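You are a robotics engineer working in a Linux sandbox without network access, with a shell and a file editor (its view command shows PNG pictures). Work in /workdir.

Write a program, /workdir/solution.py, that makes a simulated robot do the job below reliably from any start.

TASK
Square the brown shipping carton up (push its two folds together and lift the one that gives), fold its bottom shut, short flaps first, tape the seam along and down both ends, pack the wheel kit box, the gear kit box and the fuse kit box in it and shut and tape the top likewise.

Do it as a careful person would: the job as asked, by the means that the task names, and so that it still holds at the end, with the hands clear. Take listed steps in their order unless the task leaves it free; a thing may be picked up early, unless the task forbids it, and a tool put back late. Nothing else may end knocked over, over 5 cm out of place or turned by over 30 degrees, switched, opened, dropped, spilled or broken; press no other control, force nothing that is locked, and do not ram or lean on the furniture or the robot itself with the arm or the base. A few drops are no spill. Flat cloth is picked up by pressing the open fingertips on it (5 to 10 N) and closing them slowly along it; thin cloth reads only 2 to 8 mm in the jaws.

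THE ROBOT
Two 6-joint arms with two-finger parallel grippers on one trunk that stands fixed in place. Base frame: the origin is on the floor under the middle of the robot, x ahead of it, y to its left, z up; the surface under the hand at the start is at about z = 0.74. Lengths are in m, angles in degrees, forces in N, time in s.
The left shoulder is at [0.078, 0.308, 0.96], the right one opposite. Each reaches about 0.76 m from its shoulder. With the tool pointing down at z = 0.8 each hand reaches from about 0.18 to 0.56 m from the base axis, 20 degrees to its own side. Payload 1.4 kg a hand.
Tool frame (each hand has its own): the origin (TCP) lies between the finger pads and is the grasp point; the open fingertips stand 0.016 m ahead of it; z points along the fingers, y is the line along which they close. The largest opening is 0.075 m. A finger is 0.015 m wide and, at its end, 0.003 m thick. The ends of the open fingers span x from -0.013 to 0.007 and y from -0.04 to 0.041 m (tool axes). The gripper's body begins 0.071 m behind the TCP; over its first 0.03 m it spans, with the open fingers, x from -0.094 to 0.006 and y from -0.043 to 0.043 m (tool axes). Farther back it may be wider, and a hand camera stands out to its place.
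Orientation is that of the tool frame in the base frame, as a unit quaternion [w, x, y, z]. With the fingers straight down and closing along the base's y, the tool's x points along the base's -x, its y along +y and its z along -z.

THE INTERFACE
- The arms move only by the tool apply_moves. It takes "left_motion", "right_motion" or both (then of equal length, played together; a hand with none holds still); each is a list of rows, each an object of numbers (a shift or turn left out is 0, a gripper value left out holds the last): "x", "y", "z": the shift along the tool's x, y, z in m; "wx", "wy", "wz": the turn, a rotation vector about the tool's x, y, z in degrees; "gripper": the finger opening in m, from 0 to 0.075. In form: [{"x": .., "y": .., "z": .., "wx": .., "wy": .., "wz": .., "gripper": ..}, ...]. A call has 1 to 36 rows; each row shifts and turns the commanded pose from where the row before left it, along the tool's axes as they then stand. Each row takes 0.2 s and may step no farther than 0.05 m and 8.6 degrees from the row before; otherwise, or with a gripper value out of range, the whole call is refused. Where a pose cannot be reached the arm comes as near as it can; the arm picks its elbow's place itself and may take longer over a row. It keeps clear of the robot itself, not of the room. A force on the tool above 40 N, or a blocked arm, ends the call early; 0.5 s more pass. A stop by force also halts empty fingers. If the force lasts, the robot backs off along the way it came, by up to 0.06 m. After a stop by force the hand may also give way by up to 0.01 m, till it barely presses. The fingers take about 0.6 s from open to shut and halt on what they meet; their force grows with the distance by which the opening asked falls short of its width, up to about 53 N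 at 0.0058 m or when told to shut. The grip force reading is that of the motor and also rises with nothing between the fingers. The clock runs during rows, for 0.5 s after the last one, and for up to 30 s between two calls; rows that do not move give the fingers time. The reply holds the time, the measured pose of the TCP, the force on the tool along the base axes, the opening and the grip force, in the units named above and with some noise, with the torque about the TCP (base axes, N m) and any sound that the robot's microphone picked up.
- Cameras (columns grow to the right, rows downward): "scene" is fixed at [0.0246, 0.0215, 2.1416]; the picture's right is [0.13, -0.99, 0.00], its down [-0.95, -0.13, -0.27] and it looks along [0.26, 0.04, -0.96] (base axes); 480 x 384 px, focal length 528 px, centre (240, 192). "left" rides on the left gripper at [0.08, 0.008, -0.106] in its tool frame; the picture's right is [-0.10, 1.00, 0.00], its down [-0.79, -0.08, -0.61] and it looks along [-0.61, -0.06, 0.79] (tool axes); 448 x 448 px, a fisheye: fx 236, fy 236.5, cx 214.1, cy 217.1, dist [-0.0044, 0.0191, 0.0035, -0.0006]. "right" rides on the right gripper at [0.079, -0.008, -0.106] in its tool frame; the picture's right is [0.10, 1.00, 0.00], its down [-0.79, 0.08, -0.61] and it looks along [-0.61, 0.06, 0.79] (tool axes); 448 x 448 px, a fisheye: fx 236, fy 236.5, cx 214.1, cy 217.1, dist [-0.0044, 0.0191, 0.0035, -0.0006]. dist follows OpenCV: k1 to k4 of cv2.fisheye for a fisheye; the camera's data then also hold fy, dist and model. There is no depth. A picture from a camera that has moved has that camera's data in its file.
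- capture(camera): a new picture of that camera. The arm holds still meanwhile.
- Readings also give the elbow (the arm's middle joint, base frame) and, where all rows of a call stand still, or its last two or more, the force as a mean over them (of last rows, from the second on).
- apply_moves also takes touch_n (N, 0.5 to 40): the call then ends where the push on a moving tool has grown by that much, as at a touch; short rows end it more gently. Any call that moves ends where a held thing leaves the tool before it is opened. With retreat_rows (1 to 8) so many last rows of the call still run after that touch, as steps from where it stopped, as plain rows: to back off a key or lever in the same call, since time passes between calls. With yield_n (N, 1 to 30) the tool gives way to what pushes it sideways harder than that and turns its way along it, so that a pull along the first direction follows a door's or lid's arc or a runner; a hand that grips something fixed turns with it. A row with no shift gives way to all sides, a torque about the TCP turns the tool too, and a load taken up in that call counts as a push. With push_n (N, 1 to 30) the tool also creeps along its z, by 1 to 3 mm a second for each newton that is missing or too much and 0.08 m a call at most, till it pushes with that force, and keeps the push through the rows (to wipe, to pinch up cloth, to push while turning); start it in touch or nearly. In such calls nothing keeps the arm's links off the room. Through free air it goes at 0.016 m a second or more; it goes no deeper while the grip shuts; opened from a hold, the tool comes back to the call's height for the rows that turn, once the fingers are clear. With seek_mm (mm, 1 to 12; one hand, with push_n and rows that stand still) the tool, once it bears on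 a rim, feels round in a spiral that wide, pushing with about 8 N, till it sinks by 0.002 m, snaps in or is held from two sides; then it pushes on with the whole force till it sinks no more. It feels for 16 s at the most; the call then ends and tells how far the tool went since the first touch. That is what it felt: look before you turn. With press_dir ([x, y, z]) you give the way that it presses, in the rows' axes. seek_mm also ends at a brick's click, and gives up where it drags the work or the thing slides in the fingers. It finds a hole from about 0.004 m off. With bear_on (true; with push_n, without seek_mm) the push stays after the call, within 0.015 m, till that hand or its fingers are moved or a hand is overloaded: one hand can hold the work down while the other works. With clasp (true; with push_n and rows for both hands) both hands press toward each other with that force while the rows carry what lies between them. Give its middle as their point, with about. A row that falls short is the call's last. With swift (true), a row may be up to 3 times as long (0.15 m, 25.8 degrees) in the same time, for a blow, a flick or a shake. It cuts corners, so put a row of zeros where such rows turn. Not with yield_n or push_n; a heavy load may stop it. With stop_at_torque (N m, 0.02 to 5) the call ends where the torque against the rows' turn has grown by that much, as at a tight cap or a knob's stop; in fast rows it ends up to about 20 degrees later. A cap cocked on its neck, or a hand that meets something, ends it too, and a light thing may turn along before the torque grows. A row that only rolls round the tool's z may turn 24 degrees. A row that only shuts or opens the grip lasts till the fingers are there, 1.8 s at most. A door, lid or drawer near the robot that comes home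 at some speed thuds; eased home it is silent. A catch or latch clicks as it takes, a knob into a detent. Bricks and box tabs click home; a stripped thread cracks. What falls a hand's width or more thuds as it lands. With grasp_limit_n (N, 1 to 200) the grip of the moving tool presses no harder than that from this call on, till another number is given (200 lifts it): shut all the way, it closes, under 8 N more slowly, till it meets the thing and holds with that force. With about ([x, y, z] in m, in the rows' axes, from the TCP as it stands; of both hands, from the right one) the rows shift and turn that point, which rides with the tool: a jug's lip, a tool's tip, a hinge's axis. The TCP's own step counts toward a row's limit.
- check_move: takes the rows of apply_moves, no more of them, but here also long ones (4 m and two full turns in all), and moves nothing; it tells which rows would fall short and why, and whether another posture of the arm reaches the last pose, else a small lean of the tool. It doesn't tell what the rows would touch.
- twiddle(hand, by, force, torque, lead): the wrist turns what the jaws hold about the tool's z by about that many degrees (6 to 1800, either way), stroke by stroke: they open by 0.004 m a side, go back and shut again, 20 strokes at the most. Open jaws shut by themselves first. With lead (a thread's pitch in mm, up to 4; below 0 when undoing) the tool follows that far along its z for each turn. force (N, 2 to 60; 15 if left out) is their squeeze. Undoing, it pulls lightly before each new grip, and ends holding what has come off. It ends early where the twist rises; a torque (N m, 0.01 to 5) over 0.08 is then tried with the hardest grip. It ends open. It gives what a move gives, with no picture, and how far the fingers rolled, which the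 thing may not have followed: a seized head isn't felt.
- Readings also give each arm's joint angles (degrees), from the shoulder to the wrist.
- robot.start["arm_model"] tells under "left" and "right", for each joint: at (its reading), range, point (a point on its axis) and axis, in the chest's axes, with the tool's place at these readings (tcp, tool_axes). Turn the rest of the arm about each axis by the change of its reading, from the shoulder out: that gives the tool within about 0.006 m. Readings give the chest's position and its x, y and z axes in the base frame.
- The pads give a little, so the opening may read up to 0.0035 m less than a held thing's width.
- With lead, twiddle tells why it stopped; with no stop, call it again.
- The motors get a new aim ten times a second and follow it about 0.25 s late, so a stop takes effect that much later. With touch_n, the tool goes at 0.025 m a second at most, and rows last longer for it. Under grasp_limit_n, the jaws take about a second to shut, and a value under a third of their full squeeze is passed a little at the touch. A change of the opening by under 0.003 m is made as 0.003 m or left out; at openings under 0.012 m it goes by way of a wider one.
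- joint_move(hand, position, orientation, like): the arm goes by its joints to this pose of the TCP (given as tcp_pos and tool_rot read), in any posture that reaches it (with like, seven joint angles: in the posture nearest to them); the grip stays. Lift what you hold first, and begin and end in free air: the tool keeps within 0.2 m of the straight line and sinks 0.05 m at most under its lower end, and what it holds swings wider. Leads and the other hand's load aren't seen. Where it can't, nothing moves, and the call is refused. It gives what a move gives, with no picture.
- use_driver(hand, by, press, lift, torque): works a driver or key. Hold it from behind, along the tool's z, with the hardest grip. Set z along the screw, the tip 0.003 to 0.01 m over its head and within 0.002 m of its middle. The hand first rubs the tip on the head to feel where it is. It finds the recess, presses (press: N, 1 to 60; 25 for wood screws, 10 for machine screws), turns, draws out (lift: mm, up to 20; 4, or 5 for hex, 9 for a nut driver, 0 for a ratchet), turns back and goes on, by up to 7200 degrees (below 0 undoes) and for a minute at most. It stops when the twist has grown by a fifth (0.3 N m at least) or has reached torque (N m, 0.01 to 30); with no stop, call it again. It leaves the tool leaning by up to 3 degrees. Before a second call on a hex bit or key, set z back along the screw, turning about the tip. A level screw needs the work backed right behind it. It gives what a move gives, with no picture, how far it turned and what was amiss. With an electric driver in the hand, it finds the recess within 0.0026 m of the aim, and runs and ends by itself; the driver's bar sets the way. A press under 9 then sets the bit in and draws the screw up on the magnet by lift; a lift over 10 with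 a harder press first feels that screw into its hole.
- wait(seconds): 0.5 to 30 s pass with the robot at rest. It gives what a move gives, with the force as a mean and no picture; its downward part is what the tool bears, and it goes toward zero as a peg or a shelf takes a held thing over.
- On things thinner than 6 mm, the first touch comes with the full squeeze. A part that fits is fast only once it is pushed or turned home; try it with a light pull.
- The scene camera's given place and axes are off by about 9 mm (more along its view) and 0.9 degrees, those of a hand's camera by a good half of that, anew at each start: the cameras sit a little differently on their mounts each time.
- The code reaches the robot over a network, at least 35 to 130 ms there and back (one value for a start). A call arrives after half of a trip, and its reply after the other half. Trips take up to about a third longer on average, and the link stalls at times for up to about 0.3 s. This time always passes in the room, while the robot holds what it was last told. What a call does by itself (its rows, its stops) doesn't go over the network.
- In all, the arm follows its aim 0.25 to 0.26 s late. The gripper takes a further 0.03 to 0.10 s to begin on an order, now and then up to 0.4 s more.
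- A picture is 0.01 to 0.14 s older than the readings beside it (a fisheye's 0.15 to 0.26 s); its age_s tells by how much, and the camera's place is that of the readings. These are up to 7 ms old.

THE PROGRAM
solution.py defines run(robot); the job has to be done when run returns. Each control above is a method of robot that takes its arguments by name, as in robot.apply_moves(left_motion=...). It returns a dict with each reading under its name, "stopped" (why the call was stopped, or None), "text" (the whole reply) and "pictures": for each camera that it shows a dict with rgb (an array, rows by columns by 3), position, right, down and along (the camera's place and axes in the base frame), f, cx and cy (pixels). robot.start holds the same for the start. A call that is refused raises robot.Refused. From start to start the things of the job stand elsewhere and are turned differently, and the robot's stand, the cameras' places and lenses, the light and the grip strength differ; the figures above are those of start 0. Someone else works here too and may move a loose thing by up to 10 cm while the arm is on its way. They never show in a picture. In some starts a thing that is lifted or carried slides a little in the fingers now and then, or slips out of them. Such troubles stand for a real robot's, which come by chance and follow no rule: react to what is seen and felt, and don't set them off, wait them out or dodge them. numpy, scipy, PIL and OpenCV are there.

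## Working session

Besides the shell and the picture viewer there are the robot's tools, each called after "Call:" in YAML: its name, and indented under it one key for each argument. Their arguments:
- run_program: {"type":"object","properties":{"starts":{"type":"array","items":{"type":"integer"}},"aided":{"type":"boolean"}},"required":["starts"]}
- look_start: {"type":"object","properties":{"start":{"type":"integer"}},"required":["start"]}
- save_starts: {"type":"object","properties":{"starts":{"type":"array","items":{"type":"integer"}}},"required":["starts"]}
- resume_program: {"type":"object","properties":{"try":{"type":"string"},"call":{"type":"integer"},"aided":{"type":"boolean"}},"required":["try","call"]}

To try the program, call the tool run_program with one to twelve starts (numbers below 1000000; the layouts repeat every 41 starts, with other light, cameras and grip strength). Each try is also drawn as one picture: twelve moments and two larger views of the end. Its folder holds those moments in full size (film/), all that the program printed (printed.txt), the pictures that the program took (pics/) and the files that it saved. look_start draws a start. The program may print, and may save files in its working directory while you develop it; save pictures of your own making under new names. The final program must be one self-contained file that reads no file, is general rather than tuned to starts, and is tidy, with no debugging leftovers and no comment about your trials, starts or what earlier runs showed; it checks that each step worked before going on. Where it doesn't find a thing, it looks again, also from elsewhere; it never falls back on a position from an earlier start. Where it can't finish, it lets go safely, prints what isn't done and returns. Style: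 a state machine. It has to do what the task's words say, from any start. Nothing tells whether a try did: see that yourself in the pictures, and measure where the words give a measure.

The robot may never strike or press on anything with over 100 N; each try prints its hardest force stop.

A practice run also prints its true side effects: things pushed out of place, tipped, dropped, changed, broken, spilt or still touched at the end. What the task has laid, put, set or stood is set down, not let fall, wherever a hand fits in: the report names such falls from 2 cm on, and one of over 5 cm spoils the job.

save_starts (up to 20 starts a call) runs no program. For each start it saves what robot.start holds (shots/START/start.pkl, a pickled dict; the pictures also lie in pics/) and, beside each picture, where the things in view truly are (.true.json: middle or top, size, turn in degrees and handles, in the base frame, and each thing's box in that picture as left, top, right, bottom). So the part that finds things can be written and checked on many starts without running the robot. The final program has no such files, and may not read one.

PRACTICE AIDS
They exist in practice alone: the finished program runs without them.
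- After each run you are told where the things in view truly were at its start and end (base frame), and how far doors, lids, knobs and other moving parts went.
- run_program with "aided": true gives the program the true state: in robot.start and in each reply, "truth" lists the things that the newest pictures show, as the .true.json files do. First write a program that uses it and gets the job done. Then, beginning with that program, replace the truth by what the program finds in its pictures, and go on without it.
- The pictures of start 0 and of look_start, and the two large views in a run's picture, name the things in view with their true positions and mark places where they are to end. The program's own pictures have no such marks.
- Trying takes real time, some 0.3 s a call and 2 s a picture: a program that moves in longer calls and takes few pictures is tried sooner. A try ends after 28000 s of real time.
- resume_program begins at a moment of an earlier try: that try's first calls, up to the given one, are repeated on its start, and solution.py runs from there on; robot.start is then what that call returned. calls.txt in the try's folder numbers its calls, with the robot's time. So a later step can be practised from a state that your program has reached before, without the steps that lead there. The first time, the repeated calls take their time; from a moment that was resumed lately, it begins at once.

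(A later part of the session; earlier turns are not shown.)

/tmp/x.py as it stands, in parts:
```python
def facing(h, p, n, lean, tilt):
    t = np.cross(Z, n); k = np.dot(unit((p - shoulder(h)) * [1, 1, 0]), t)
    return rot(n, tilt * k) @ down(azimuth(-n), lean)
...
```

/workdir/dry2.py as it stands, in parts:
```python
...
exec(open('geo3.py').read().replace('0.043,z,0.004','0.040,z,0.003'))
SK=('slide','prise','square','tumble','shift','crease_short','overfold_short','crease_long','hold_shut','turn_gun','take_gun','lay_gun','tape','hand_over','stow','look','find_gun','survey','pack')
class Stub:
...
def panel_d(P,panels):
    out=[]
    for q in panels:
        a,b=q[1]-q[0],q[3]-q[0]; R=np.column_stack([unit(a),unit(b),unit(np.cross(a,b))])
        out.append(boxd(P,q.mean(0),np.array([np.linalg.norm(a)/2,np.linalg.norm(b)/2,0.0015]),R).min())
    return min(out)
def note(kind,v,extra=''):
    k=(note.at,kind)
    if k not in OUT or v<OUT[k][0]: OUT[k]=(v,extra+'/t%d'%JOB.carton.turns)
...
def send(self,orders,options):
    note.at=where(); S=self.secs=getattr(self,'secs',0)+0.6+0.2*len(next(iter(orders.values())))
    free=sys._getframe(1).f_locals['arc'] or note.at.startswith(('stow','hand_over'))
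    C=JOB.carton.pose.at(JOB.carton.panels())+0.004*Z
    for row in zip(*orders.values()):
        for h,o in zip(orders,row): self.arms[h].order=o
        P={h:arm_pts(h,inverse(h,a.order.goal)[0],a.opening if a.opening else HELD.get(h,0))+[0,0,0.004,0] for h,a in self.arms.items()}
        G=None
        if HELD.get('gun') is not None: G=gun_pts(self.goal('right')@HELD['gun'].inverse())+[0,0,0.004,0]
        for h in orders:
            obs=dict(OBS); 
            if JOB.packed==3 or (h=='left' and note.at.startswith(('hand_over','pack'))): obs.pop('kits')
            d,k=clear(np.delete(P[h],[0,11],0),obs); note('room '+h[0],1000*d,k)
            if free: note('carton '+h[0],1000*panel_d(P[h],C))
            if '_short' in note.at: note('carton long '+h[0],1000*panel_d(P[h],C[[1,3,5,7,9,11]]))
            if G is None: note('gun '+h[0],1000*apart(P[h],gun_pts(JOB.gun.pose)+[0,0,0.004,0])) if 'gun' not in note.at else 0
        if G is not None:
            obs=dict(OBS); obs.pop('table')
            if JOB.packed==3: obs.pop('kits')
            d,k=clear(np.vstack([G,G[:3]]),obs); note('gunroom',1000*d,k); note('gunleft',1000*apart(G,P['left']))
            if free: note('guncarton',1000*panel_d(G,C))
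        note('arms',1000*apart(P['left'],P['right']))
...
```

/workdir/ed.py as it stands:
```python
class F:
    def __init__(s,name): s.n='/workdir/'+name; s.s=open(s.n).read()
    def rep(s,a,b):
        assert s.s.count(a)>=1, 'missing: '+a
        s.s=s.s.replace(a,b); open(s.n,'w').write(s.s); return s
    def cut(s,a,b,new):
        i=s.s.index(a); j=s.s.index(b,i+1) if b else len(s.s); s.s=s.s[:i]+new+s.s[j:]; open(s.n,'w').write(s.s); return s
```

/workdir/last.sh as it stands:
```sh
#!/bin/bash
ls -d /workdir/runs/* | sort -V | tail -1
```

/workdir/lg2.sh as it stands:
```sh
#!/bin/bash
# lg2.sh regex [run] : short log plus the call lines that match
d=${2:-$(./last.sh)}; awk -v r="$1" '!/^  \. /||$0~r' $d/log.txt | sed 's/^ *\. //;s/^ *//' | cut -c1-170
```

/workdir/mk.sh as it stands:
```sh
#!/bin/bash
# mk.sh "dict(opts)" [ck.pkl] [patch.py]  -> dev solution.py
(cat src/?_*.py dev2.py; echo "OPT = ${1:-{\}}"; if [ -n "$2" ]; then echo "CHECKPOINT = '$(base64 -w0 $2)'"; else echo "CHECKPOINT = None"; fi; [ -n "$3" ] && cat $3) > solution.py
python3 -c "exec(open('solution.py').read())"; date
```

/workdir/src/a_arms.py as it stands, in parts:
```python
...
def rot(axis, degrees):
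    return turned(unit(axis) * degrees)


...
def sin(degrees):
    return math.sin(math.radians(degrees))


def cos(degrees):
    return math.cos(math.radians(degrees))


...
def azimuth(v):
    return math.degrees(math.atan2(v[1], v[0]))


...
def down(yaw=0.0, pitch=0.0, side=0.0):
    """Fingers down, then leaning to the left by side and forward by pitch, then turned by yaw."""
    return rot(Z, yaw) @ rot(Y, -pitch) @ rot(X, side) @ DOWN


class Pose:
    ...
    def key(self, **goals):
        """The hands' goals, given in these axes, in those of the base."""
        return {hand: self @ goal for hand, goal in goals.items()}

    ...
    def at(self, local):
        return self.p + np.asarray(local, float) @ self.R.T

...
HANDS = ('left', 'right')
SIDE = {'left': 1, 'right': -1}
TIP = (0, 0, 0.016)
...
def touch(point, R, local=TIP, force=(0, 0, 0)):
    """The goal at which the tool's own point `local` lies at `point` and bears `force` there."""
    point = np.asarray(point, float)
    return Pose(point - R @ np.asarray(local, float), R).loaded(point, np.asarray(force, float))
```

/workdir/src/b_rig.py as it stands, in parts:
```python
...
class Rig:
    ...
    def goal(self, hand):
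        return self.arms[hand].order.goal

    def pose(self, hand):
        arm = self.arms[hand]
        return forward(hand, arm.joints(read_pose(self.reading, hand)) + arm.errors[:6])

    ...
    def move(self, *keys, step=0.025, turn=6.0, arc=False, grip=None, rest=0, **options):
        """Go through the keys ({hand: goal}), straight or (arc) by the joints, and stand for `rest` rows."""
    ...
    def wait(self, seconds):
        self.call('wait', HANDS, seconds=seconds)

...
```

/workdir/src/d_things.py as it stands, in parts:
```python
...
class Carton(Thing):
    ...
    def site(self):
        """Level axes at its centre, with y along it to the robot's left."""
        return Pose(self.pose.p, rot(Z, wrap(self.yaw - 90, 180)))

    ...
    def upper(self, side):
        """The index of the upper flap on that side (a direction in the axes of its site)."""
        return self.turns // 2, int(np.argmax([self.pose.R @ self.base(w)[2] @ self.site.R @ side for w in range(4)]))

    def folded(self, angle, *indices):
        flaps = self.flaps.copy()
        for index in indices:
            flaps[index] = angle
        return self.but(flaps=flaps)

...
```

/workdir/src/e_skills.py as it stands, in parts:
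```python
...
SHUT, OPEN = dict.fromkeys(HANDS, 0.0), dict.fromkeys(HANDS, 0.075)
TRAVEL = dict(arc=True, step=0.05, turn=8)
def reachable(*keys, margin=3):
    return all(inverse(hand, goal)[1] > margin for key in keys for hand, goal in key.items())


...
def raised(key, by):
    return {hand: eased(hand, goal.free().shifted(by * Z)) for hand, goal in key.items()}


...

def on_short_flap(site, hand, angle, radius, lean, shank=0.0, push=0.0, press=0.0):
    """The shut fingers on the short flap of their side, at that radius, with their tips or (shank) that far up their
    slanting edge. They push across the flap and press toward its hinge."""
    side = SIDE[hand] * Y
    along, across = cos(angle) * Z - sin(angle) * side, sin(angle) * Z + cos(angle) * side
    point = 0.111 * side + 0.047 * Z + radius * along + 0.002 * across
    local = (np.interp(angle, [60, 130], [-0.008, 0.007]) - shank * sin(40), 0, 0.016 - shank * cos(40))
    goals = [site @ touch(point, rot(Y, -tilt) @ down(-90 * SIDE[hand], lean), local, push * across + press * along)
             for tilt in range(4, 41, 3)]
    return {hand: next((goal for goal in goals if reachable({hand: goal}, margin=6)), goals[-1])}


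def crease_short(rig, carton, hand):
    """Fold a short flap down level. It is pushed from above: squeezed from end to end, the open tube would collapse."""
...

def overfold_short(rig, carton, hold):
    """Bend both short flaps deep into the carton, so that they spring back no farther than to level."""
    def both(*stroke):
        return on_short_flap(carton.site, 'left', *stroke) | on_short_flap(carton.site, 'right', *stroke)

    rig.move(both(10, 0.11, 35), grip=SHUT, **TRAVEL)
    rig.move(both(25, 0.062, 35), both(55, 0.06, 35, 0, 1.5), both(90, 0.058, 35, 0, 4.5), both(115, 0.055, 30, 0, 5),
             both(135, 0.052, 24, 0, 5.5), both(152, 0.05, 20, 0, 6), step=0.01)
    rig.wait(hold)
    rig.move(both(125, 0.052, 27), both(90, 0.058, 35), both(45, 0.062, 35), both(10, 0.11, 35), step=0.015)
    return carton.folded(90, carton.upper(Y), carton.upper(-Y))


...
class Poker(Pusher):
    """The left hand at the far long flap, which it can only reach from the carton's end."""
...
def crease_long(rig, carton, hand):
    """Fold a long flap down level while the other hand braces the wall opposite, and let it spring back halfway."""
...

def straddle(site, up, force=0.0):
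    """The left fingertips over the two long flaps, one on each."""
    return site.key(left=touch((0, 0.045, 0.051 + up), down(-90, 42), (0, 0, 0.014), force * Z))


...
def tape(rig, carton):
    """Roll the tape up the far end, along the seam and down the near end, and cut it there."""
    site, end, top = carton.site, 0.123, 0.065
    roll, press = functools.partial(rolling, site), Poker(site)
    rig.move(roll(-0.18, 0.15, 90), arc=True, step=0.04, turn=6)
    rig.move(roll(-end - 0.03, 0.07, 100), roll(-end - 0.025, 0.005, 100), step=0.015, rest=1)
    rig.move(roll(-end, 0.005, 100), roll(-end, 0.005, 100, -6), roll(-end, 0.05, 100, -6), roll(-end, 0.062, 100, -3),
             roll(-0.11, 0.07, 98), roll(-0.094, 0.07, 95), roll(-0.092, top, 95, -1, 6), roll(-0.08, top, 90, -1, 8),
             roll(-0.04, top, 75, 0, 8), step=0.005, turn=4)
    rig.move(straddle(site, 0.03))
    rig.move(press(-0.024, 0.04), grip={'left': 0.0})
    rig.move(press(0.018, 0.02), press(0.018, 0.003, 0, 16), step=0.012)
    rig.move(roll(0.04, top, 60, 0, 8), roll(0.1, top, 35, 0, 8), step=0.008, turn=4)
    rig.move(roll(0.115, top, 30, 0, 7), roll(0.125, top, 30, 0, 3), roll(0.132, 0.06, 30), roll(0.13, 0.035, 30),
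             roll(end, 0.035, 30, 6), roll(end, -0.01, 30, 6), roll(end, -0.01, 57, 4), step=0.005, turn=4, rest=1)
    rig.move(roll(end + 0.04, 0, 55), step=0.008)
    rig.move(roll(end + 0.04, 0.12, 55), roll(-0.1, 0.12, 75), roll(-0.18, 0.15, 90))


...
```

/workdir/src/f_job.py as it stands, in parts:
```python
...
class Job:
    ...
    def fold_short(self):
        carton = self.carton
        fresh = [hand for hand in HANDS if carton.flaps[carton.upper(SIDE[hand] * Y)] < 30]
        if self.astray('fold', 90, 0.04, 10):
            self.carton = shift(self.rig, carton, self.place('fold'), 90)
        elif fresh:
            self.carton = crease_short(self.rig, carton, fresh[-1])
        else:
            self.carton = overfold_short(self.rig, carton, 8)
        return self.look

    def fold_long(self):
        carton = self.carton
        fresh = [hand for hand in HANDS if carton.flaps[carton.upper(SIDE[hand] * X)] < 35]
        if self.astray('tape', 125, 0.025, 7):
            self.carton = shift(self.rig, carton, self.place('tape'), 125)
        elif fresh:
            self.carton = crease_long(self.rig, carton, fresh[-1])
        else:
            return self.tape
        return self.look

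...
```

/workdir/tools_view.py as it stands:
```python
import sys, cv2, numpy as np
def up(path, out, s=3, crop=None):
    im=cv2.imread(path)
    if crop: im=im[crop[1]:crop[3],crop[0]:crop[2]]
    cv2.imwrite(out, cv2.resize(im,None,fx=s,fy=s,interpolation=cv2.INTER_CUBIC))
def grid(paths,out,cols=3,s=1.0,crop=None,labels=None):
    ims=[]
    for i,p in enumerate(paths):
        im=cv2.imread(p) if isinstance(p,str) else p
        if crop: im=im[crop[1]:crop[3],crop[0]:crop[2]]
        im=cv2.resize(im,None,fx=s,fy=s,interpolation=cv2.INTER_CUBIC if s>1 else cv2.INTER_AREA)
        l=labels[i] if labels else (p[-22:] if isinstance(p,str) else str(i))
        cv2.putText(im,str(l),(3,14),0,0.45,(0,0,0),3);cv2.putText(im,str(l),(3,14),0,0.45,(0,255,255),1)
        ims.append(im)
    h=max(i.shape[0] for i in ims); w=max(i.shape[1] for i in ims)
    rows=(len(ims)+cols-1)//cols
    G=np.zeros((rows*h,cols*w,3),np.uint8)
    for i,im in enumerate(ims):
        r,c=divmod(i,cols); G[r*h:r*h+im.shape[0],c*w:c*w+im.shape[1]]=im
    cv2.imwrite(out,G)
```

```bash
cd /workdir; ./lg2.sh 'crease_short:11|overfold_short:6|crease_long:5|hold_shut:2|tape:'
```

```text
== fold_short #72 t149
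#75 crease_short:11 r p[0.380 -0.126 0.926] e[-5 -26 9] er[-5 0 -1] F[3 -2 12] ff[0 0 5] g0
#75 crease_short:11 l p[0.373 0.068 0.891] e[2 1 -1] er[1 0 1] F[-6 4 0] ff[0 1 0] g0
peek crease_short:11 [0.383 -0.045 0.862] y94 t1 sp85 [0 -5 66 0]-
r Car [0.386 -0.029 0.862] y96 t1 sp85 [0 -2 33 0]- e[-2 -2] 1 s0 f[0 2 17 0] fit0.22
== fold_short #80 t162
#83 crease_short:11 l p[0.372 0.078 0.915] e[-9 53 -2] er[11 2 2] F[4 3 10] ff[0 0 5] g0
#83 crease_short:11 r p[0.395 -0.146 0.892] e[1 -3 -1] er[0 0 -1] F[4 -3 2] ff[0 -1 0] g0
peek crease_short:11 [0.386 -0.031 0.862] y96 t1 sp85 [40 -2 33 -1]-
r Car [0.381 -0.049 0.862] y100 t1 sp86 [20 -2 32 -1]- e[-4 0] 0 s-1 f[30 0 0 1] fit0.22
== fold_short #88 t177
#91 crease_short:11 l p[0.367 0.027 0.916] e[-5 23 -1] er[5 1 1] F[5 -3 9] ff[0 0 5] g0
#91 crease_short:11 r p[0.398 -0.161 0.891] e[1 1 -2] er[0 1 0] F[7 -2 -1] ff[0 -1 0] g0
peek crease_short:11 [0.382 -0.046 0.862] y99 t1 sp87 [82 -2 32 -2]-
r Car [0.382 -0.058 0.862] y100 t1 sp87 [42 -2 32 -2]- e[-3 2] -0 s-1 f[8 0 0 0] fit0.22
== fold_short #96 t192
#98 overfold_short:6 l p[0.365 0.022 0.863] e[-4 2 -6] er[0 1 0] F[-5 0 0] ff[1 -5 3] g0
#98 overfold_short:6 r p[0.393 -0.139 0.867] e[-2 -3 -3] er[1 2 -1] F[-1 6 6] ff[-1 5 3] g0
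peek overfold_short:6 [0.383 -0.056 0.862] y99 t1 sp88 [160 -2 160 -2]-
r Car [0.383 -0.056 0.862] y99 t1 sp88 [97 -2 97 -2]- e[-3 1] -0 s-1 f[-7 0 -7 0] fit0.18
== fold_long #104 t214
r Car [0.434 -0.100 0.862] y125 t1 sp88 [97 -2 96 -2]- e[-2 1] -0 s-0 f[0 0 0 0] fit0.31
== fold_long #111 t230
#114 crease_long:5 r p[0.384 -0.085 0.918] e[-4 -2 4] er[0 1 0] F[-3 -2 13] ff[-1 -1 6] g55
#114 crease_long:5 l p[0.478 -0.015 0.906] e[1 1 -8] er[1 0 0] F[1 0 -3] ff[1 1 0] g0
r Car [0.434 -0.099 0.862] y122 t1 sp87 [97 1 96 52]- e[-1 2] -0 s0 f[0 -3 0 0] fit0.30
== fold_long #120 t249
#123 crease_long:5 l p[0.418 -0.050 0.932] e[-11 -2 11] er[-2 2 -1] F[0 2 13] ff[1 1 6] g0
#123 crease_long:5 r p[0.345 -0.109 0.913] e[8 3 5] er[1 -2 0] F[0 1 3] ff[-1 -1 0] g55
r Car [0.471 -0.087 0.862] y116 t1 sp88 [97 15 96 52][-1 8 1 0] e[-14 3] 7 s-0 f[0 37 0 0] fit0.21
== fold_long #129 t269
r Car [0.435 -0.099 0.862] y125 t1 sp87 [97 15 96 52][-1 7 1 0] e[-2 0] -1 s0 f[0 0 0 0] fit0.31
== fold_long #136 t284
#139 crease_long:5 l p[0.414 -0.055 0.934] e[-13 -7 13] er[-2 3 -2] F[-1 -1 14] ff[1 1 6] g0
#139 crease_long:5 r p[0.346 -0.111 0.914] e[6 6 5] er[1 -1 0] F[0 -1 3] ff[-1 -1 0] g55
r Car [0.472 -0.083 0.862] y115 t1 sp88 [97 17 96 52][-1 8 1 0] e[-15 2] 8 s-0 f[0 35 0 0] fit0.24
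== fold_long #145 t303
r Car [0.434 -0.098 0.862] y126 t1 sp87 [97 17 96 52][-1 7 1 0] e[-2 1] -0 s0 f[0 0 0 0] fit0.29
== fold_long #152 t317
#155 crease_long:5 l p[0.410 -0.055 0.929] e[-16 -6 9] er[-2 3 -3] F[0 0 13] ff[1 1 6] g0
#155 crease_long:5 r p[0.345 -0.111 0.914] e[6 7 5] er[1 -1 -1] F[0 0 2] ff[-1 -1 0] g55
r Car [0.473 -0.086 0.862] y116 t1 sp88 [97 18 96 52][-1 8 1 0] e[-14 -1] 7 s-0 f[0 34 0 0] fit0.25
== end #161 t337
```

```bash
cd /workdir; export OMP_NUM_THREADS=1
python3 - <<'E'
from ed import F
f=F('src/e_skills.py')
f.cut("def on_short_flap", "def straddle", '''def facing(side, angle):
    """The directions along and across a flap on that side, at that angle."""
    return cos(angle) * Z - sin(angle) * side, sin(angle) * Z + cos(angle) * side


def on_flap(site, hand, side, angle, radius, lean, gap=0.0, push=0.0, press=0.0):
    """The shut fingertips on the outside of the flap on that side (at a radius below zero: on its wall), pushing
    across it and pressing toward its hinge. At a lean of 40 the fingers' edge stands upright."""
    along, across = facing(side, angle)
    hinge = 0.111 * side + 0.047 * Z if side[1] else 0.077 * side + (0, 0.045, 0.051)
    point, force = hinge + radius * along + (0.002 + gap) * across, push * across + press * along
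    if side[0] > 0:
        return site.key(left=touch(point + 0.003 * across, rot(Y, lean - 25) @ down(-90, 42), force=force))
    corner = (np.interp(angle, [60, 130], [-0.008, 0.007]), 0, 0.016)
    tools = (rot(Y, -tilt) @ down(azimuth(-side), lean) for tilt in range(4, 41, 3))
    goals = [site @ touch(point, tool, corner, force) for tool in tools]
    return {hand: next((goal for goal in goals if reachable({hand: goal}, margin=6)), goals[-1])}


def crease(rig, carton, side, hold):
    """Fold a flap down level while the other hand backs the wall opposite, and let it spring back halfway.

    The fingers' slanting edge pushes it from above, because the open tube collapses when squeezed from end to end.
    """
    hand, other = HANDS if side.sum() > 0 else HANDS[::-1]
    flap = functools.partial(on_flap, carton.site, hand, side)
    brace = functools.partial(on_flap, carton.site, other, -side, 0, -0.012, 52)
    rig.move(raised(flap(0, 0.056, 0, 0.025), 0.05) | raised(brace(0.03), 0.1), grip=SHUT, **TRAVEL)
    rig.move(flap(0, 0.06, 0, 0.025) | brace(0.01), step=0.02)
    push = 0.0
    for angle, more in ((8, 3), (20, 2), (32, 1), (44, 1), (56, 0), (70, 0), (88, 0)):
        push, across = np.clip(push + more, 0, 16), carton.site.R @ facing(side, angle)[1]
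        radius, lean, gap, press = (np.interp(angle, [40, 88], [0.054, 0.06]), np.interp(angle, [44, 88], [0, 20]),
                                    0.025 * max(sin(40 - angle), 0), np.interp(angle, [30, 50], [3, 0]))
        backing = max(push * cos(angle) - press * sin(angle) - 2, 1)
        rig.move(flap(angle, radius, lean, gap, push, press) | brace(0, backing), step=0.008)
        push += 250 * (rig.pose(hand).at(TIP) - rig.goal(hand).at(TIP)) @ across
    rig.wait(hold)
    rig.move(flap(50, 0.062, 20) | brace(0.01), flap(15, 0.11, 30) | raised(brace(0.03), 0.1), step=0.02)
    return carton.folded(50, carton.upper(side))


def overfold(rig, carton, hold):
    """Bend both short flaps deep into the carton, so that they spring back no farther than to level."""
    def both(*stroke):
        return on_flap(carton.site, 'left', Y, *stroke) | on_flap(carton.site, 'right', -Y, *stroke)

    rig.move(both(10, 0.11, 35), grip=SHUT, **TRAVEL)
    rig.move(both(25, 0.062, 35), both(55, 0.06, 35, 0, 1.5), both(90, 0.058, 35, 0, 4.5), both(115, 0.055, 30, 0, 5),
             both(135, 0.052, 24, 0, 5.5), both(148, 0.05, 20, 0, 6), step=0.01)
    rig.wait(hold)
    rig.move(both(125, 0.052, 27), both(90, 0.058, 35), both(45, 0.062, 35), both(10, 0.11, 35), step=0.015)
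    return carton.folded(90, carton.upper(Y), carton.upper(-Y))


''')
f.rep("roll, press = functools.partial(rolling, site), Poker(site)","roll, press = functools.partial(rolling, site), functools.partial(on_flap, site, 'left', X, 90)")
f.rep("rig.move(press(-0.024, 0.04), grip","rig.move(press(-0.03, 60, 0.035), grip").rep("press(0.018, 0.02), press(0.018, 0.003, 0, 16)","press(0.012, 60, 0.015), press(0.012, 60, -0.002, 16)")
j=F('src/f_job.py')
j.rep("fresh = [hand for hand in HANDS if carton.flaps[carton.upper(SIDE[hand] * Y)] < 30]","fresh = [side for side in (-Y, Y) if carton.flaps[carton.upper(side)] < 30]")
j.rep("crease_short(self.rig, carton, fresh[-1])","crease(self.rig, carton, fresh[0], 0.5)").rep("overfold_short(","overfold(")
j.rep("fresh = [hand for hand in HANDS if carton.flaps[carton.upper(SIDE[hand] * X)] < 35]","fresh = [side for side in (-X, X) if carton.flaps[carton.upper(side)] < 40]")
j.rep("crease_long(self.rig, carton, fresh[-1])","crease(self.rig, carton, fresh[0], 4)")
d=F('dry2.py').rep("'crease_short','overfold_short','crease_long'","'crease','overfold'")
d.rep("            if '_short' in note.at: note('carton long '+h[0],1000*panel_d(P[h],C[[1,3,5,7,9,11]]))","""            if note.at.startswith('overfold'): note('carton long '+h[0],1000*panel_d(P[h],C[[1,3,5,7,9,11]]))
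            if note.at.startswith('crease'):
                L=sys._getframe(2).f_locals; e,w=JOB.carton.upper(L['side']); skip=[w,4+4*e+w] if h==L['hand'] else [(w+2)%4]
                note('carton flaps %s%s'%(h[0],L['side'][:2].astype(int)),1000*panel_d(P[h],np.delete(C,skip,0)))""")
E
python3 dry2.py 32,6,19,2,28,0,8,14,23,39 'crease|overfold|tape'
```

```text
secs 758.6000000000037 803.6000000000043
crease:189               reach r   n=10  s2:-69J4/t3 s14:-69J4/t3 s23:-69J4/t3 s28:-69J4/t3
crease:189               room r    n=10  s23:-18slab/t3 s28:-18slab/t3 s2:-18slab/t3 s14:-18slab/t3
crease:189               carton r  n=10  s2:-5/t3 s14:-5/t3 s28:-5/t3 s23:-5/t3
crease:190               reach r   n=10  s2:-85J4/t3 s14:-85J4/t3 s23:-85J4/t3 s28:-85J4/t3
crease:200               reach r   n=10  s2:-85J4/t3 s14:-85J4/t3 s23:-85J4/t3 s28:-85J4/t3
crease:200               room r    n=10  s2:-71slab/t3 s14:-71slab/t3 s23:-71slab/t3 s28:-71slab/t3
crease:197               carton flaps l[-1  0] n=10  s0:-3/t1 s6:-3/t1 s8:-3/t1 s32:-3/t1
crease:200               carton flaps l[-1  0] n=10  s19:-3/t3 s0:-3/t1 s2:-3/t3 s6:-3/t1
crease:189               carton flaps r[1 0] n=10  s2:-5/t3 s14:-5/t3 s28:-5/t3 s23:-5/t3
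tape:286                 room r    n=10  s0:4slab/t3 s6:4slab/t3 s8:4slab/t3 s32:4slab/t3
tape:286                 arms      n=6  s19:7/t1 s0:9/t1 s6:9/t1 s8:9/t1
crease:190               room r    n=4  s2:-67slab/t3 s14:-67slab/t3 s23:-67slab/t3 s28:-67slab/t3
crease:197               reach r   n=4  s2:-72J4/t3 s14:-72J4/t3 s23:-72J4/t3 s28:-72J4/t3
crease:197               room r    n=4  s2:-70slab/t3 s14:-70slab/t3 s23:-70slab/t3 s28:-70slab/t3
```

```bash
cd /workdir; export OMP_NUM_THREADS=1; python3 - <<'E'
from ed import F
f=F('src/e_skills.py')
f.rep("rot(Y, lean - 25) @ down(-90, 42)","rot(Y, 1.7 * lean - 25) @ down(-90, 42)").rep("other, -side, 0, -0.012, 52)","other, -side, 0, -0.012, 43 if side[1] else 35)")
f.rep("press(-0.03, 60, 0.035)","press(-0.03, 35, 0.035)").rep("press(0.012, 60, 0.015), press(0.012, 60, -0.002, 16)","press(0.012, 35, 0.015), press(0.012, 35, -0.002, 16)")
F('dry2.py').rep("1000*panel_d(P[h],np.delete(C,skip,0)))","*min((1000*panel_d(P[h],C[k:k+1]),'p%d'%k) for k in range(12) if k not in skip))")
E
python3 dry2.py 32,6,19,2,28,0,8,14,23,39 'crease|overfold|tape'
```

```text
secs 743.2000000000037 788.2000000000043
crease:197               carton flaps l[ 0 -1] n=10  s39:3p8/t3 s6:3p8/t3 s8:3p8/t3 s32:3p8/t3
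crease:200               carton flaps l[ 0 -1] n=10  s19:3p4/t1 s32:3p4/t1 s6:3p8/t3 s8:3p8/t3
tape:286                 room r    n=10  s0:4slab/t3 s6:4slab/t3 s8:4slab/t3 s32:4slab/t3
tape:286                 arms      n=6  s19:7/t1 s0:9/t1 s6:9/t1 s8:9/t1
```

```bash
cd /workdir; export OMP_NUM_THREADS=1; o=$((197-$(grep -n 'def crease' src/e_skills.py | cut -d: -f1))); echo $o; ./mk.sh "dict(truth='Carton', stop='job.rig.robot.n>210 or job.taped or abs(job.carton.spread-90)>12', peek='crease:$o\$|overfold:6|hold_shut:2|tape:(7|13|14)\$')" runs/045_start32/ck_72.pkl
```

```text
16
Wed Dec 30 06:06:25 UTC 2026
```

Call:
resume_program:
  try: "runs/045_start32"
  call: 72
  aided: true

```text
start 32: the program ran to its end; ended at 336 s after 145 calls; force stops 0; side effects: none; picture: runs/052_start32/film.png
truly, at the start (base frame, m): brown shipping carton middle [0.425, -0.16, 0.742], turned -90.0 degrees; wheel kit box middle [0.425, 0.185, 0.765], turned -90.0 degrees; brown shipping carton inside top [0.38, -0.16, 0.818], turned -90.0 degrees; gear kit box middle [0.517, 0.185, 0.768], turned -90.0 degrees; fuse kit box middle [0.337, 0.185, 0.762], turned -90.0 degrees; oak board middle [0.35, 0.44, 0.865], turned -90.0 degrees; battery lead middle [0.444, 0.623, 0.854], turned -90.0 degrees; brown shipping carton back wall middle [0.425, -0.31, 0.751], turned to 178.0 degrees (shut 90.0, open 0.0); battery lead middle [0.48, 0.623, 0.854], turned -90.0 degrees; brown shipping carton back bottom flap middle [0.336, -0.31, 0.751], turned to 0.0 degrees (shut 90.0, open 0.0); sanding block middle [0.51, 0.4, 0.865], turned -90.0 degrees; brown shipping carton back top flap middle [0.514, -0.31, 0.751], turned to 0.0 degrees (shut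 90.0, open 0.0); brown shipping carton front bottom flap middle [0.336, -0.16, 0.742], turned to 0.0 degrees (shut 90.0, open 0.0); brown shipping carton left wall middle [0.425, -0.125, 0.748], turned to 2.0 degrees (shut 90.0, open 0.0); brown shipping carton left bottom flap middle [0.34, -0.125, 0.748], turned to 0.0 degrees (shut 90.0, open 0.0); brown shipping carton front top flap middle [0.514, -0.16, 0.742], turned to 0.0 degrees (shut 90.0, open 0.0)
truly, at the end (base frame, m): brown shipping carton middle [0.402, -0.106, 0.866], turned -57.0 degrees; wheel kit box middle [0.425, 0.185, 0.765], turned -90.0 degrees; brown shipping carton inside top [0.466, -0.064, 0.911], turned -57.0 degrees; gear kit box middle [0.517, 0.185, 0.768], turned -90.0 degrees; fuse kit box middle [0.337, 0.185, 0.762], turned -90.0 degrees; brown shipping carton front bottom flap middle [0.412, -0.1, 0.953], turned to 18.3 degrees (shut 90.0, open 0.0); brown shipping carton back bottom flap middle [0.534, -0.028, 0.955], turned to 1.4 degrees (shut 90.0, open 0.0); brown shipping carton left bottom flap middle [0.426, -0.006, 0.908], turned to 97.6 degrees (shut 90.0, open 0.0); brown shipping carton back wall middle [0.534, -0.028, 0.866], turned to 92.6 degrees (shut 90.0, open 0.0); brown shipping carton right bottom flap middle [0.51, -0.128, 0.908], turned to 97.8 degrees (shut 90.0, open 0.0); brown shipping carton left wall middle [0.407, 0.027, 0.866], turned to 87.4 degrees (shut 90.0, open 0.0); brown shipping carton right wall middle [0.529, -0.161, 0.866], turned to 87.4 degrees (shut 90.0, open 0.0); brown shipping carton back top flap middle [0.534, -0.028, 0.778], turned to 0.5 degrees (shut 90.0, open 0.0); brown shipping carton front top flap middle [0.402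, -0.107, 0.778], turned to -0.8 degrees (shut 90.0, open 0.0); brown shipping carton left top flap middle [0.407, 0.027, 0.782], turned to -0.0 degrees (shut 90.0, open 0.0); carton leaflet middle [0.71, 0.03, 0.873], turned -90.0 degrees
truly, parts that move: brown shipping carton back wall turns from 90 (shut) to 0 (open) degrees: 178 at the start, 92.4 to 178 on the way, 92.6 at the end; brown shipping carton back bottom flap turns from 90 (shut) to 0 (open) degrees: 0 at the start, -3.5 to 1.4 on the way, 1.4 at the end; brown shipping carton back top flap turns from 90 (shut) to 0 (open) degrees: 0 at the start, 0 to 9.5 on the way, 0.5 at the end; brown shipping carton front bottom flap turns from 90 (shut) to 0 (open) degrees: 0 at the start, -0.6 to 37.4 on the way, 18.3 at the end; brown shipping carton left wall turns from 90 (shut) to 0 (open) degrees: 2 at the start, 2 to 87.6 on the way, 87.4 at the end; brown shipping carton left bottom flap turns from 90 (shut) to 0 (open) degrees: 0 at the start, 0 to 161.8 on the way, 97.6 at the end; brown shipping carton front top flap turns from 90 (shut) to 0 (open) degrees: 0 at the start, -5 to 0.8 on the way, -0.8 at the end; brown shipping carton right bottom flap turns from 90 (shut) to 0 (open) degrees: -0 at the start, -0 to 162.2 on the way, 97.8 at the end
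```

```bash
cd /workdir; ./lg2.sh 'crease:17|overfold:6|hold_shut:2|tape:' | python3 -c "
import sys,re
out=[]
for l in sys.stdin:
    l=l.rstrip()
    if 'crease:17' in l:
        l=re.sub(r'#\d+ crease:17 |p\[.*?\] | er\[.*?\]| g0|peek crease:17 \[.*?\]| t1','',l)
        if out and out[-1].startswith(('r e','l e')) and ' sp' not in out[-1]: out[-1]+=' | '+re.sub(r' F\[.*','',l); continue
    out.append(l)
print('\n'.join(out))"
```

```text
== fold_short #72 t149
peek crease:16 [0.382 -0.046 0.862] y94 t1 sp85 [4 0 12 0]-
peek crease:16 [0.382 -0.046 0.862] y94 t1 sp85 [4 0 20 0]-
peek crease:16 [0.382 -0.046 0.862] y94 t1 sp85 [5 0 32 0]-
peek crease:16 [0.381 -0.046 0.862] y94 t1 sp86 [5 -1 42 0]-
peek crease:16 [0.381 -0.045 0.862] y94 t1 sp86 [5 -1 48 0]-
peek crease:16 [0.382 -0.045 0.862] y94 t1 sp86 [5 -4 66 0]-
peek crease:16 [0.382 -0.045 0.862] y93 t1 sp88 [5 -2 108 0]-
r Car [0.382 -0.045 0.862] y93 t1 sp88 [1 -2 57 0]- e[-4 -3] 1 s-2 f[-1 2 -7 0] fit0.18
== fold_short #93 t168
peek crease:16 [0.383 -0.048 0.862] y93 t1 sp87 [10 -2 57 0]-
peek crease:16 [0.383 -0.048 0.862] y93 t1 sp87 [16 -2 57 0]-
peek crease:16 [0.383 -0.048 0.862] y93 t1 sp87 [34 -2 57 0]-
peek crease:16 [0.383 -0.048 0.862] y93 t1 sp87 [40 -2 57 0]-
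peek crease:16 [0.383 -0.048 0.862] y93 t1 sp87 [41 -2 57 0]-
peek crease:16 [0.383 -0.048 0.862] y93 t1 sp87 [69 -2 57 0]-
peek crease:16 [0.383 -0.048 0.862] y93 t1 sp87 [80 -2 57 0]-
r Car [0.382 -0.055 0.862] y94 t1 sp87 [43 -2 57 0]- e[-1 0] -0 s1 f[7 0 0 0] fit0.21
== fold_short #114 t189
#116 overfold:6 l p[0.372 0.027 0.863] e[-5 6 -8] er[1 2 0] F[-5 1 1] ff[0 -5 3] g0
#116 overfold:6 r p[0.380 -0.140 0.864] e[-7 -9 -7] er[-1 2 -1] F[-6 1 2] ff[0 5 3] g0
peek overfold:6 [0.382 -0.055 0.862] y94 t1 sp88 [161 -2 162 -1]-
r Car [0.382 -0.055 0.862] y94 t1 sp88 [98 -2 98 -1]- e[-2 -5] 1 s-1 f[-8 0 -8 0] fit0.16
== fold_long #122 t211
r Car [0.434 -0.101 0.862] y125 t1 sp88 [98 -1 98 -1]- e[-2 1] -0 s-0 f[0 0 0 0] fit0.30
== fold_long #129 t227
peek crease:16 [0.436 -0.101 0.862] y125 t1 sp87 [98 -1 98 8]-
peek crease:16 [0.436 -0.101 0.862] y125 t1 sp87 [98 -1 98 10]-
peek crease:16 [0.436 -0.101 0.862] y125 t1 sp87 [98 -1 98 27]-
peek crease:16 [0.437 -0.100 0.862] y125 t1 sp87 [98 -1 98 37]-
peek crease:16 [0.437 -0.100 0.862] y125 t1 sp87 [98 -1 98 37]-
peek crease:16 [0.446 -0.094 0.862] y125 t1 sp87 [98 -1 98 36][0 10 0 -2]
peek crease:16 [0.448 -0.092 0.862] y125 t1 sp87 [98 -1 98 28][0 9 0 -4]
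r Car [0.447 -0.089 0.862] y124 t1 sp87 [98 1 98 17]- e[-2 4] -0 s0 f[0 -2 0 33] fit0.25
== fold_long #150 t251
peek crease:16 [0.445 -0.091 0.862] y125 t1 sp87 [98 1 98 18]-
peek crease:16 [0.445 -0.091 0.862] y125 t1 sp87 [98 1 98 18]-
peek crease:16 [0.445 -0.091 0.862] y125 t1 sp87 [98 1 98 25]-
peek crease:16 [0.448 -0.089 0.862] y124 t1 sp87 [98 1 98 36]-
peek crease:16 [0.449 -0.088 0.862] y124 t1 sp87 [98 1 98 36][0 3 0 0]
peek crease:16 [0.454 -0.084 0.862] y124 t1 sp87 [98 1 98 35][0 6 0 -1]
peek crease:16 [0.455 -0.084 0.862] y124 t1 sp87 [98 1 98 31][0 7 0 -2]
r Car [0.462 -0.076 0.862] y124 t1 sp87 [98 1 98 18]- e[-2 6] -0 s0 f[0 0 0 32] fit0.30
== fold_long #171 t276
r Car [0.435 -0.098 0.862] y125 t1 sp87 [98 1 98 18]- e[-2 0] -0 s0 f[0 0 0 0] fit0.34
== fold_long #178 t290
peek crease:16 [0.433 -0.099 0.862] y125 t1 sp87 [98 1 98 18]-
peek crease:16 [0.433 -0.099 0.862] y125 t1 sp87 [98 1 98 18]-
peek crease:16 [0.433 -0.099 0.862] y125 t1 sp87 [98 1 98 24]-
peek crease:16 [0.436 -0.097 0.862] y125 t1 sp87 [98 1 98 36][0 3 0 1]
peek crease:16 [0.437 -0.096 0.862] y125 t1 sp87 [98 1 98 36][0 3 0 0]
peek crease:16 [0.442 -0.093 0.862] y125 t1 sp87 [98 1 98 35][0 6 0 -1]
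peek crease:16 [0.443 -0.092 0.862] y125 t1 sp87 [98 1 98 31][0 8 0 -2]
r Car [0.449 -0.083 0.862] y124 t1 sp87 [98 1 98 18]- e[-2 4] -0 s0 f[0 0 0 32] fit0.26
== fold_long #199 t314
peek crease:16 [0.447 -0.085 0.862] y124 t1 sp87 [98 1 98 19]-
peek crease:16 [0.447 -0.085 0.862] y124 t1 sp87 [98 1 98 19]-
peek crease:16 [0.447 -0.085 0.862] y124 t1 sp87 [98 1 98 25]-
peek crease:16 [0.449 -0.084 0.863] y124 t1 sp87 [98 1 98 36]-
peek crease:16 [0.451 -0.082 0.862] y124 t1 sp87 [98 1 98 36][0 3 0 0]
peek crease:16 [0.457 -0.078 0.862] y124 t1 sp87 [98 1 98 35][0 8 0 -1]
peek crease:16 [0.458 -0.077 0.862] y124 t1 sp87 [98 1 98 31][0 7 0 -2]
== end #217 t336
```

```bash
cd /workdir; cat > cr.py <<'E'
import sys,re
out=[]
for l in sys.stdin:
    l=l.rstrip()
    if 'crease:16' in l:
        l=re.sub(r'#\d+ crease:16 | g0|peek crease:16 \[.*?\]| t\d','',l)
        if out and out[-1].startswith(('r p','l p')) and ' sp' not in out[-1]: out[-1]+=' | '+re.sub(r' er\[.*|p\[.*?\] ','',l); continue
    out.append(l)
print('\n'.join(out))
E
./lg2.sh 'crease:16' | python3 cr.py | sed -n '2,8p;11,17p;25,31p'
```

```text
r p[0.394 -0.166 0.966] e[4 6 0] er[1 -1 0] F[-7 -5 0] ff[0 -3 3] | l e[1 0 0] |  y94 sp85 [4 0 12 0]-
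r p[0.394 -0.154 0.964] e[6 2 -1] er[1 -1 0] F[-4 -7 0] ff[0 -2 4] | l e[1 -1 1] |  y94 sp85 [4 0 20 0]-
r p[0.394 -0.140 0.958] e[6 1 -1] er[0 -1 0] F[-4 -6 1] ff[0 -2 4] | l e[1 -1 1] |  y94 sp85 [5 0 32 0]-
r p[0.391 -0.132 0.951] e[4 -3 0] er[-1 0 -1] F[-5 -8 1] ff[0 -3 4] | l e[1 -1 1] |  y94 sp86 [5 -1 42 0]-
r p[0.386 -0.130 0.943] e[-1 -10 0] er[-3 0 0] F[5 1 6] ff[0 -3 4] | l e[2 -1 1] |  y94 sp86 [5 -1 48 0]-
r p[0.386 -0.121 0.930] e[0 -11 0] er[-3 0 0] F[3 0 9] ff[0 -2 6] | l e[2 0 1] |  y94 sp86 [5 -4 66 0]-
r p[0.384 -0.115 0.904] e[-1 -15 -10] er[-4 1 -1] F[5 2 6] ff[0 0 8] | l e[3 0 1] |  y93 sp88 [5 -2 108 0]-
l p[0.376 0.075 0.965] e[1 -6 -1] er[-1 0 0] F[-6 8 0] ff[0 3 3] | r e[1 -3 0] |  y93 sp87 [10 -2 57 0]-
l p[0.376 0.067 0.964] e[0 1 -1] er[0 0 0] F[-4 8 1] ff[0 2 4] | r e[1 -3 0] |  y93 sp87 [16 -2 57 0]-
l p[0.377 0.047 0.955] e[0 -3 -4] er[0 0 0] F[-6 8 1] ff[0 3 5] | r e[1 -3 -1] |  y93 sp87 [34 -2 57 0]-
l p[0.382 0.039 0.949] e[4 2 -2] er[1 0 0] F[-6 11 -1] ff[0 3 4] | r e[1 -3 -1] |  y93 sp87 [40 -2 57 0]-
l p[0.378 0.045 0.940] e[0 16 -3] er[4 0 0] F[4 -1 5] ff[0 2 4] | r e[1 -3 -1] |  y93 sp87 [41 -2 57 0]-
l p[0.377 0.034 0.924] e[-1 16 -7] er[4 0 0] F[4 -2 7] ff[0 2 6] | r e[1 -3 -1] |  y93 sp87 [69 -2 57 0]-
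l p[0.378 0.030 0.917] e[-1 22 3] er[4 0 1] F[3 -1 11] ff[0 0 6] | r e[1 -3 -1] |  y93 sp87 [80 -2 57 0]-
r p[0.339 -0.115 0.969] e[6 2 -1] er[0 -1 0] F[-8 -5 0] ff[-2 -1 3] | l e[2 3 -8] |  y125 sp87 [98 -1 98 8]-
r p[0.342 -0.113 0.969] e[-4 -5 1] er[-1 1 0] F[-8 -5 0] ff[-2 -1 4] | l e[2 2 -8] |  y125 sp87 [98 -1 98 10]-
r p[0.357 -0.102 0.963] e[-2 -3 0] er[-1 1 -1] F[-8 -7 1] ff[-3 -2 5] | l e[3 2 -8] |  y125 sp87 [98 -1 98 27]-
r p[0.362 -0.098 0.950] e[-7 -6 -4] er[-2 2 -1] F[-10 -8 1] ff[-4 -3 6] | l e[4 2 -8] |  y125 sp87 [98 -1 98 37]-
r p[0.354 -0.103 0.939] e[-22 -16 -7] er[-4 6 -1] F[1 -1 8] ff[-4 -3 7] | l e[4 2 -8] |  y125 sp87 [98 -1 98 37]-
r p[0.352 -0.104 0.921] e[-33 -23 -14] er[-6 8 -1] F[0 0 9] ff[-3 -2 10] | l e[9 6 -8] |  y125 sp87 [98 -1 98 36][0 10 0 -2]
r p[0.356 -0.100 0.912] e[-37 -25 -5] er[-5 7 -1] F[-3 -2 18] ff[0 0 11] | l e[11 7 -8] |  y125 sp87 [98 -1 98 28][0 9 0 -4]
```

```bash
cd /workdir; export OMP_NUM_THREADS=1; python3 - <<'E'
from ed import F
f=F('src/e_skills.py')
f.cut("    push = 0.0\n    for angle, more", "    rig.wait(hold)\n    rig.move(flap(50", '''    angle, more = 10, 0.0
    for _ in range(14):
        push = (1 if side[1] else 1.45) * (np.interp(angle, [0, 30, 45], [2, 4.5, 6.5]) + np.clip(more, -2, 5))
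        radius, lean, gap, press = (np.interp(angle, [20, 40], [0.056, 0.062]), np.interp(angle, [44, 88], [0, 20]),
                                    0.022 * max(sin(36 - angle), 0), np.interp(angle, [25, 40], [3, 0]))
        rig.move(flap(angle, radius, lean, gap, push, press) | brace(0, max(push * cos(angle) - 2, 1)), step=0.008)
        lag = (rig.pose(hand).at(TIP) - rig.goal(hand).at(TIP)) @ carton.site.R @ facing(side, angle)[1]
        if angle == 90:
            break
        angle, more = min(angle + np.clip(11 - 900 * lag, -5, 16), 90), more + 250 * lag
''')
E
o=$(($(grep -n 'rig.move(flap(angle' src/e_skills.py | cut -d: -f1)-$(grep -n 'def crease' src/e_skills.py | cut -d: -f1))); echo $o; sed -i "s/crease:1[0-9]/crease:$o/g" cr.py; ./mk.sh "dict(truth='Carton', stop='job.rig.robot.n>260 or job.taped or abs(job.carton.spread-90)>12', peek='crease:$o\$|overfold:6|hold_shut:2|tape:(7|13|14)\$')" runs/052_start32/ck_122.pkl
```

```text
15
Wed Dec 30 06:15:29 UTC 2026
```

Call:
resume_program:
  try: "runs/052_start32"
  call: 122
  aided: true

```text
start 32: the program ran to its end; ended at 384 s after 91 calls; force stops 0; side effects: none; picture: runs/053_start32/film.png
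truly, at the start (base frame, m): brown shipping carton middle [0.425, -0.16, 0.742], turned -90.0 degrees; wheel kit box middle [0.425, 0.185, 0.765], turned -90.0 degrees; brown shipping carton inside top [0.38, -0.16, 0.818], turned -90.0 degrees; gear kit box middle [0.517, 0.185, 0.768], turned -90.0 degrees; fuse kit box middle [0.337, 0.185, 0.762], turned -90.0 degrees; oak board middle [0.35, 0.44, 0.865], turned -90.0 degrees; battery lead middle [0.444, 0.623, 0.854], turned -90.0 degrees; brown shipping carton back wall middle [0.425, -0.31, 0.751], turned to 178.0 degrees (shut 90.0, open 0.0); battery lead middle [0.48, 0.623, 0.854], turned -90.0 degrees; brown shipping carton back bottom flap middle [0.336, -0.31, 0.751], turned to 0.0 degrees (shut 90.0, open 0.0); sanding block middle [0.51, 0.4, 0.865], turned -90.0 degrees; brown shipping carton back top flap middle [0.514, -0.31, 0.751], turned to 0.0 degrees (shut 90.0, open 0.0); brown shipping carton front bottom flap middle [0.336, -0.16, 0.742], turned to 0.0 degrees (shut 90.0, open 0.0); brown shipping carton left wall middle [0.425, -0.125, 0.748], turned to 2.0 degrees (shut 90.0, open 0.0); brown shipping carton left bottom flap middle [0.34, -0.125, 0.748], turned to 0.0 degrees (shut 90.0, open 0.0); brown shipping carton front top flap middle [0.514, -0.16, 0.742], turned to 0.0 degrees (shut 90.0, open 0.0)
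truly, at the end (base frame, m): brown shipping carton middle [0.389, -0.154, 0.866], turned -47.0 degrees; wheel kit box middle [0.425, 0.185, 0.765], turned -90.0 degrees; brown shipping carton inside top [0.446, -0.102, 0.911], turned -47.0 degrees; gear kit box middle [0.517, 0.185, 0.768], turned -90.0 degrees; fuse kit box middle [0.337, 0.185, 0.762], turned -90.0 degrees; brown shipping carton back bottom flap middle [0.478, -0.08, 0.917], turned to 90.5 degrees (shut 90.0, open 0.0); brown shipping carton left bottom flap middle [0.397, -0.051, 0.908], turned to 97.7 degrees (shut 90.0, open 0.0); red tape gun middle [0.428, -0.527, 0.769], turned 22.0 degrees; brown shipping carton back wall middle [0.506, -0.055, 0.866], turned to 92.4 degrees (shut 90.0, open 0.0); brown shipping carton front bottom flap middle [0.417, -0.128, 0.917], turned to 90.5 degrees (shut 90.0, open 0.0); brown shipping carton left wall middle [0.372, -0.022, 0.866], turned to 87.6 degrees (shut 90.0, open 0.0); brown shipping carton right bottom flap middle [0.499, -0.158, 0.908], turned to 98.0 degrees (shut 90.0, open 0.0); brown shipping carton back top flap middle [0.506, -0.054, 0.778], turned to -0.2 degrees (shut 90.0, open 0.0); brown shipping carton left top flap middle [0.372, -0.022, 0.782], turned to -0.0 degrees (shut 90.0, open 0.0); brown shipping carton right wall middle [0.523, -0.187, 0.866], turned to 87.6 degrees (shut 90.0, open 0.0); brown shipping carton front top flap middle [0.39, -0.153, 0.778], turned to 1.2 degrees (shut 90.0, open 0.0)
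truly, parts that move: brown shipping carton back wall turns from 90 (shut) to 0 (open) degrees: 178 at the start, 91.4 to 178 on the way, 92.4 at the end; brown shipping carton back bottom flap turns from 90 (shut) to 0 (open) degrees: 0 at the start, -3.5 to 90.6 on the way, 90.5 at the end; brown shipping carton back top flap turns from 90 (shut) to 0 (open) degrees: 0 at the start, -1.1 to 2.4 on the way, -0.2 at the end; brown shipping carton front bottom flap turns from 90 (shut) to 0 (open) degrees: 0 at the start, -0.6 to 90.6 on the way, 90.5 at the end; brown shipping carton left wall turns from 90 (shut) to 0 (open) degrees: 2 at the start, 2 to 88.6 on the way, 87.6 at the end; brown shipping carton left bottom flap turns from 90 (shut) to 0 (open) degrees: 0 at the start, 0 to 161.8 on the way, 97.7 at the end; brown shipping carton front top flap turns from 90 (shut) to 0 (open) degrees: 0 at the start, -0.7 to 4.9 on the way, 1.2 at the end; brown shipping carton right bottom flap turns from 90 (shut) to 0 (open) degrees: -0 at the start, -0 to 162.2 on the way, 98 at the end
```

```bash
cd /workdir; ./lg2.sh 'crease:16|overfold:6|hold_shut:2|tape:' | python3 cr.py | head -70
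```

```text
== fold_long #122 t211
r Car [0.435 -0.101 0.862] y124 t1 sp89 [98 -1 98 -1]- e[-4 2] -0 s-1 f[0 0 0 0] fit0.27
== fold_long #129 t226
 y124 sp88 [98 -1 98 12]-
 y124 sp88 [98 -1 98 13]-
 y124 sp88 [98 -1 98 32]-
 y124 sp88 [98 -1 98 51]-
 y124 sp88 [98 -1 98 62]-
 y124 sp88 [98 -1 98 74]-
 y124 sp88 [98 -1 98 91]-
 y124 sp88 [98 -1 98 91]-
r Car [0.436 -0.101 0.862] y124 t1 sp88 [98 -1 98 52]- e[-4 -2] -4 s0 f[0 0 0 -2] fit0.17
== fold_long #152 t251
 y125 sp87 [98 14 98 52]-
 y125 sp87 [98 27 98 52]-
 y128 sp87 [98 40 98 52]-
 y128 sp87 [98 48 98 52][0 -1 0 4]
 y129 sp87 [98 53 98 52][0 -1 0 5]
 y128 sp89 [98 85 98 52][0 -1 0 5]
 y128 sp88 [98 91 98 52][0 0 0 4]
 y128 sp88 [98 91 98 52][0 0 0 4]
r Car [0.432 -0.101 0.862] y129 t1 sp87 [98 52 98 52]- e[-2 -2] -1 s1 f[0 -2 0 0] fit0.32
== fold_long #175 t275
== tape #175 t275
#177 hold_shut:2 l p[0.406 -0.065 0.917] e[1 2 0] er[0 -1 -1] F[-1 2 23] ff[0 0 16] g70
peek hold_shut:2 [0.433 -0.100 0.862] y129 t1 sp87 [98 89 98 90]-
r Gun [0.419 -0.524 0.765] y9 e[2 1] -1 fit0.64
r Gun [0.419 -0.527 0.765] y23 e[-1 5] -1 fit0.56
#193 tape:11 r p[0.382 -0.560 0.899] e[-1 -5 -1] er[-1 1 -1] F[1 1 -7] ff[0 0 -4] g22
#194 tape:4 r p[0.576 -0.257 1.198] e[-1 1 0] er[1 1 0] F[-1 0 -8] ff[0 0 -4] g22
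#195 tape:5 r p[0.577 -0.259 1.041] e[0 -2 -3] er[1 1 0] F[9 -3 -2] ff[0 0 -4] g22
>> #196 rrip
#196 tape:6 r p[0.539 -0.212 1.114] e[0 -2 1] er[0 1 0] F[8 -2 0] ff[0 0 -4] g22
>> #197 rrip
#197 tape:6 r p[0.464 -0.115 1.111] e[5 -4 -4] er[-1 0 0] F[5 0 5] ff[0 0 4] g22
#198 tape:9 l p[0.408 -0.066 0.937] e[3 0 -6] er[0 0 0] F[0 0 -4] ff[0 0 0] g70
#199 tape:10 l p[0.493 0.006 0.955] e[6 4 0] er[1 -1 1] F[-10 2 -2] ff[0 0 0] g0
#200 tape:11 l p[0.449 -0.024 0.922] e[-6 1 4] er[-1 1 -1] F[0 2 25] ff[0 0 16] g0
>> #201 rrrrip
#201 tape:12 r p[0.301 0.084 1.057] e[2 -6 -5] er[-2 0 -1] F[1 -7 2] ff[0 0 4] g22
>> #202 rrrip
#202 tape:13 r p[0.279 0.115 1.001] e[2 -1 6] er[-1 0 0] F[-4 4 2] ff[-4 5 -4] g22
peek tape:13 [0.442 -0.108 0.862] y132 t1 sp88 [98 90 98 90]-
>> #204 rsnap
#204 tape:13 r p[0.324 0.060 1.027] e[2 -1 1] er[-1 0 0] F[-2 8 -5] ff[-3 3 -4] g22
peek tape:13 [0.442 -0.108 0.862] y132 t1 sp88 [98 90 98 90]-
#206 tape:15 r p[0.293 0.096 1.036] e[0 -1 2] er[0 0 0] F[0 -8 -7] ff[0 0 -4] g22
>> #207 the left forearm leant on something, up to 10 N
#207 tape:16 r p[0.576 -0.263 1.200] e[-1 -5 2] er[0 0 -1] F[-10 3 -13] ff[0 0 -4] g22
#208 tape:13 r p[0.382 -0.557 0.905] e[-1 -2 5] er[-1 0 1] F[0 0 -2] ff[0 0 -4] g22
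peek tape:13 [0.442 -0.108 0.862] y132 t1 sp88 [98 90 98 90]-
#213 tape:15 l p[0.455 -0.025 0.963] e[0 0 -5] er[0 0 0] F[0 1 -3] ff[0 0 0] g0
== end #213 t384
```

```bash
cd /workdir
ls runs/053_start32/ runs/053_start32/film; python3 -c "
from tools_view import *
import glob
p=sorted(glob.glob('runs/053_start32/film/*'))[6:12]
grid(p,'v/a.png',3,1.6,(100,30,480,300),None)"
```

```text
runs/053_start32/:
calls.txt
ck_122.pkl
ck_126.pkl
ck_129.pkl
ck_149.pkl
ck_152.pkl
ck_172.pkl
ck_175.pkl
ck_213.pkl
film
film.png
log.txt
looks.pkl
pics
printed.txt
solution.py

runs/053_start32/film:
00_149s.png
01_175s.png
02_209s.png
03_235s.png
04_238s.png
05_242s.png
06_259s.png
07_262s.png
08_266s.png
09_317s.png
10_354s.png
11_384s.png
```

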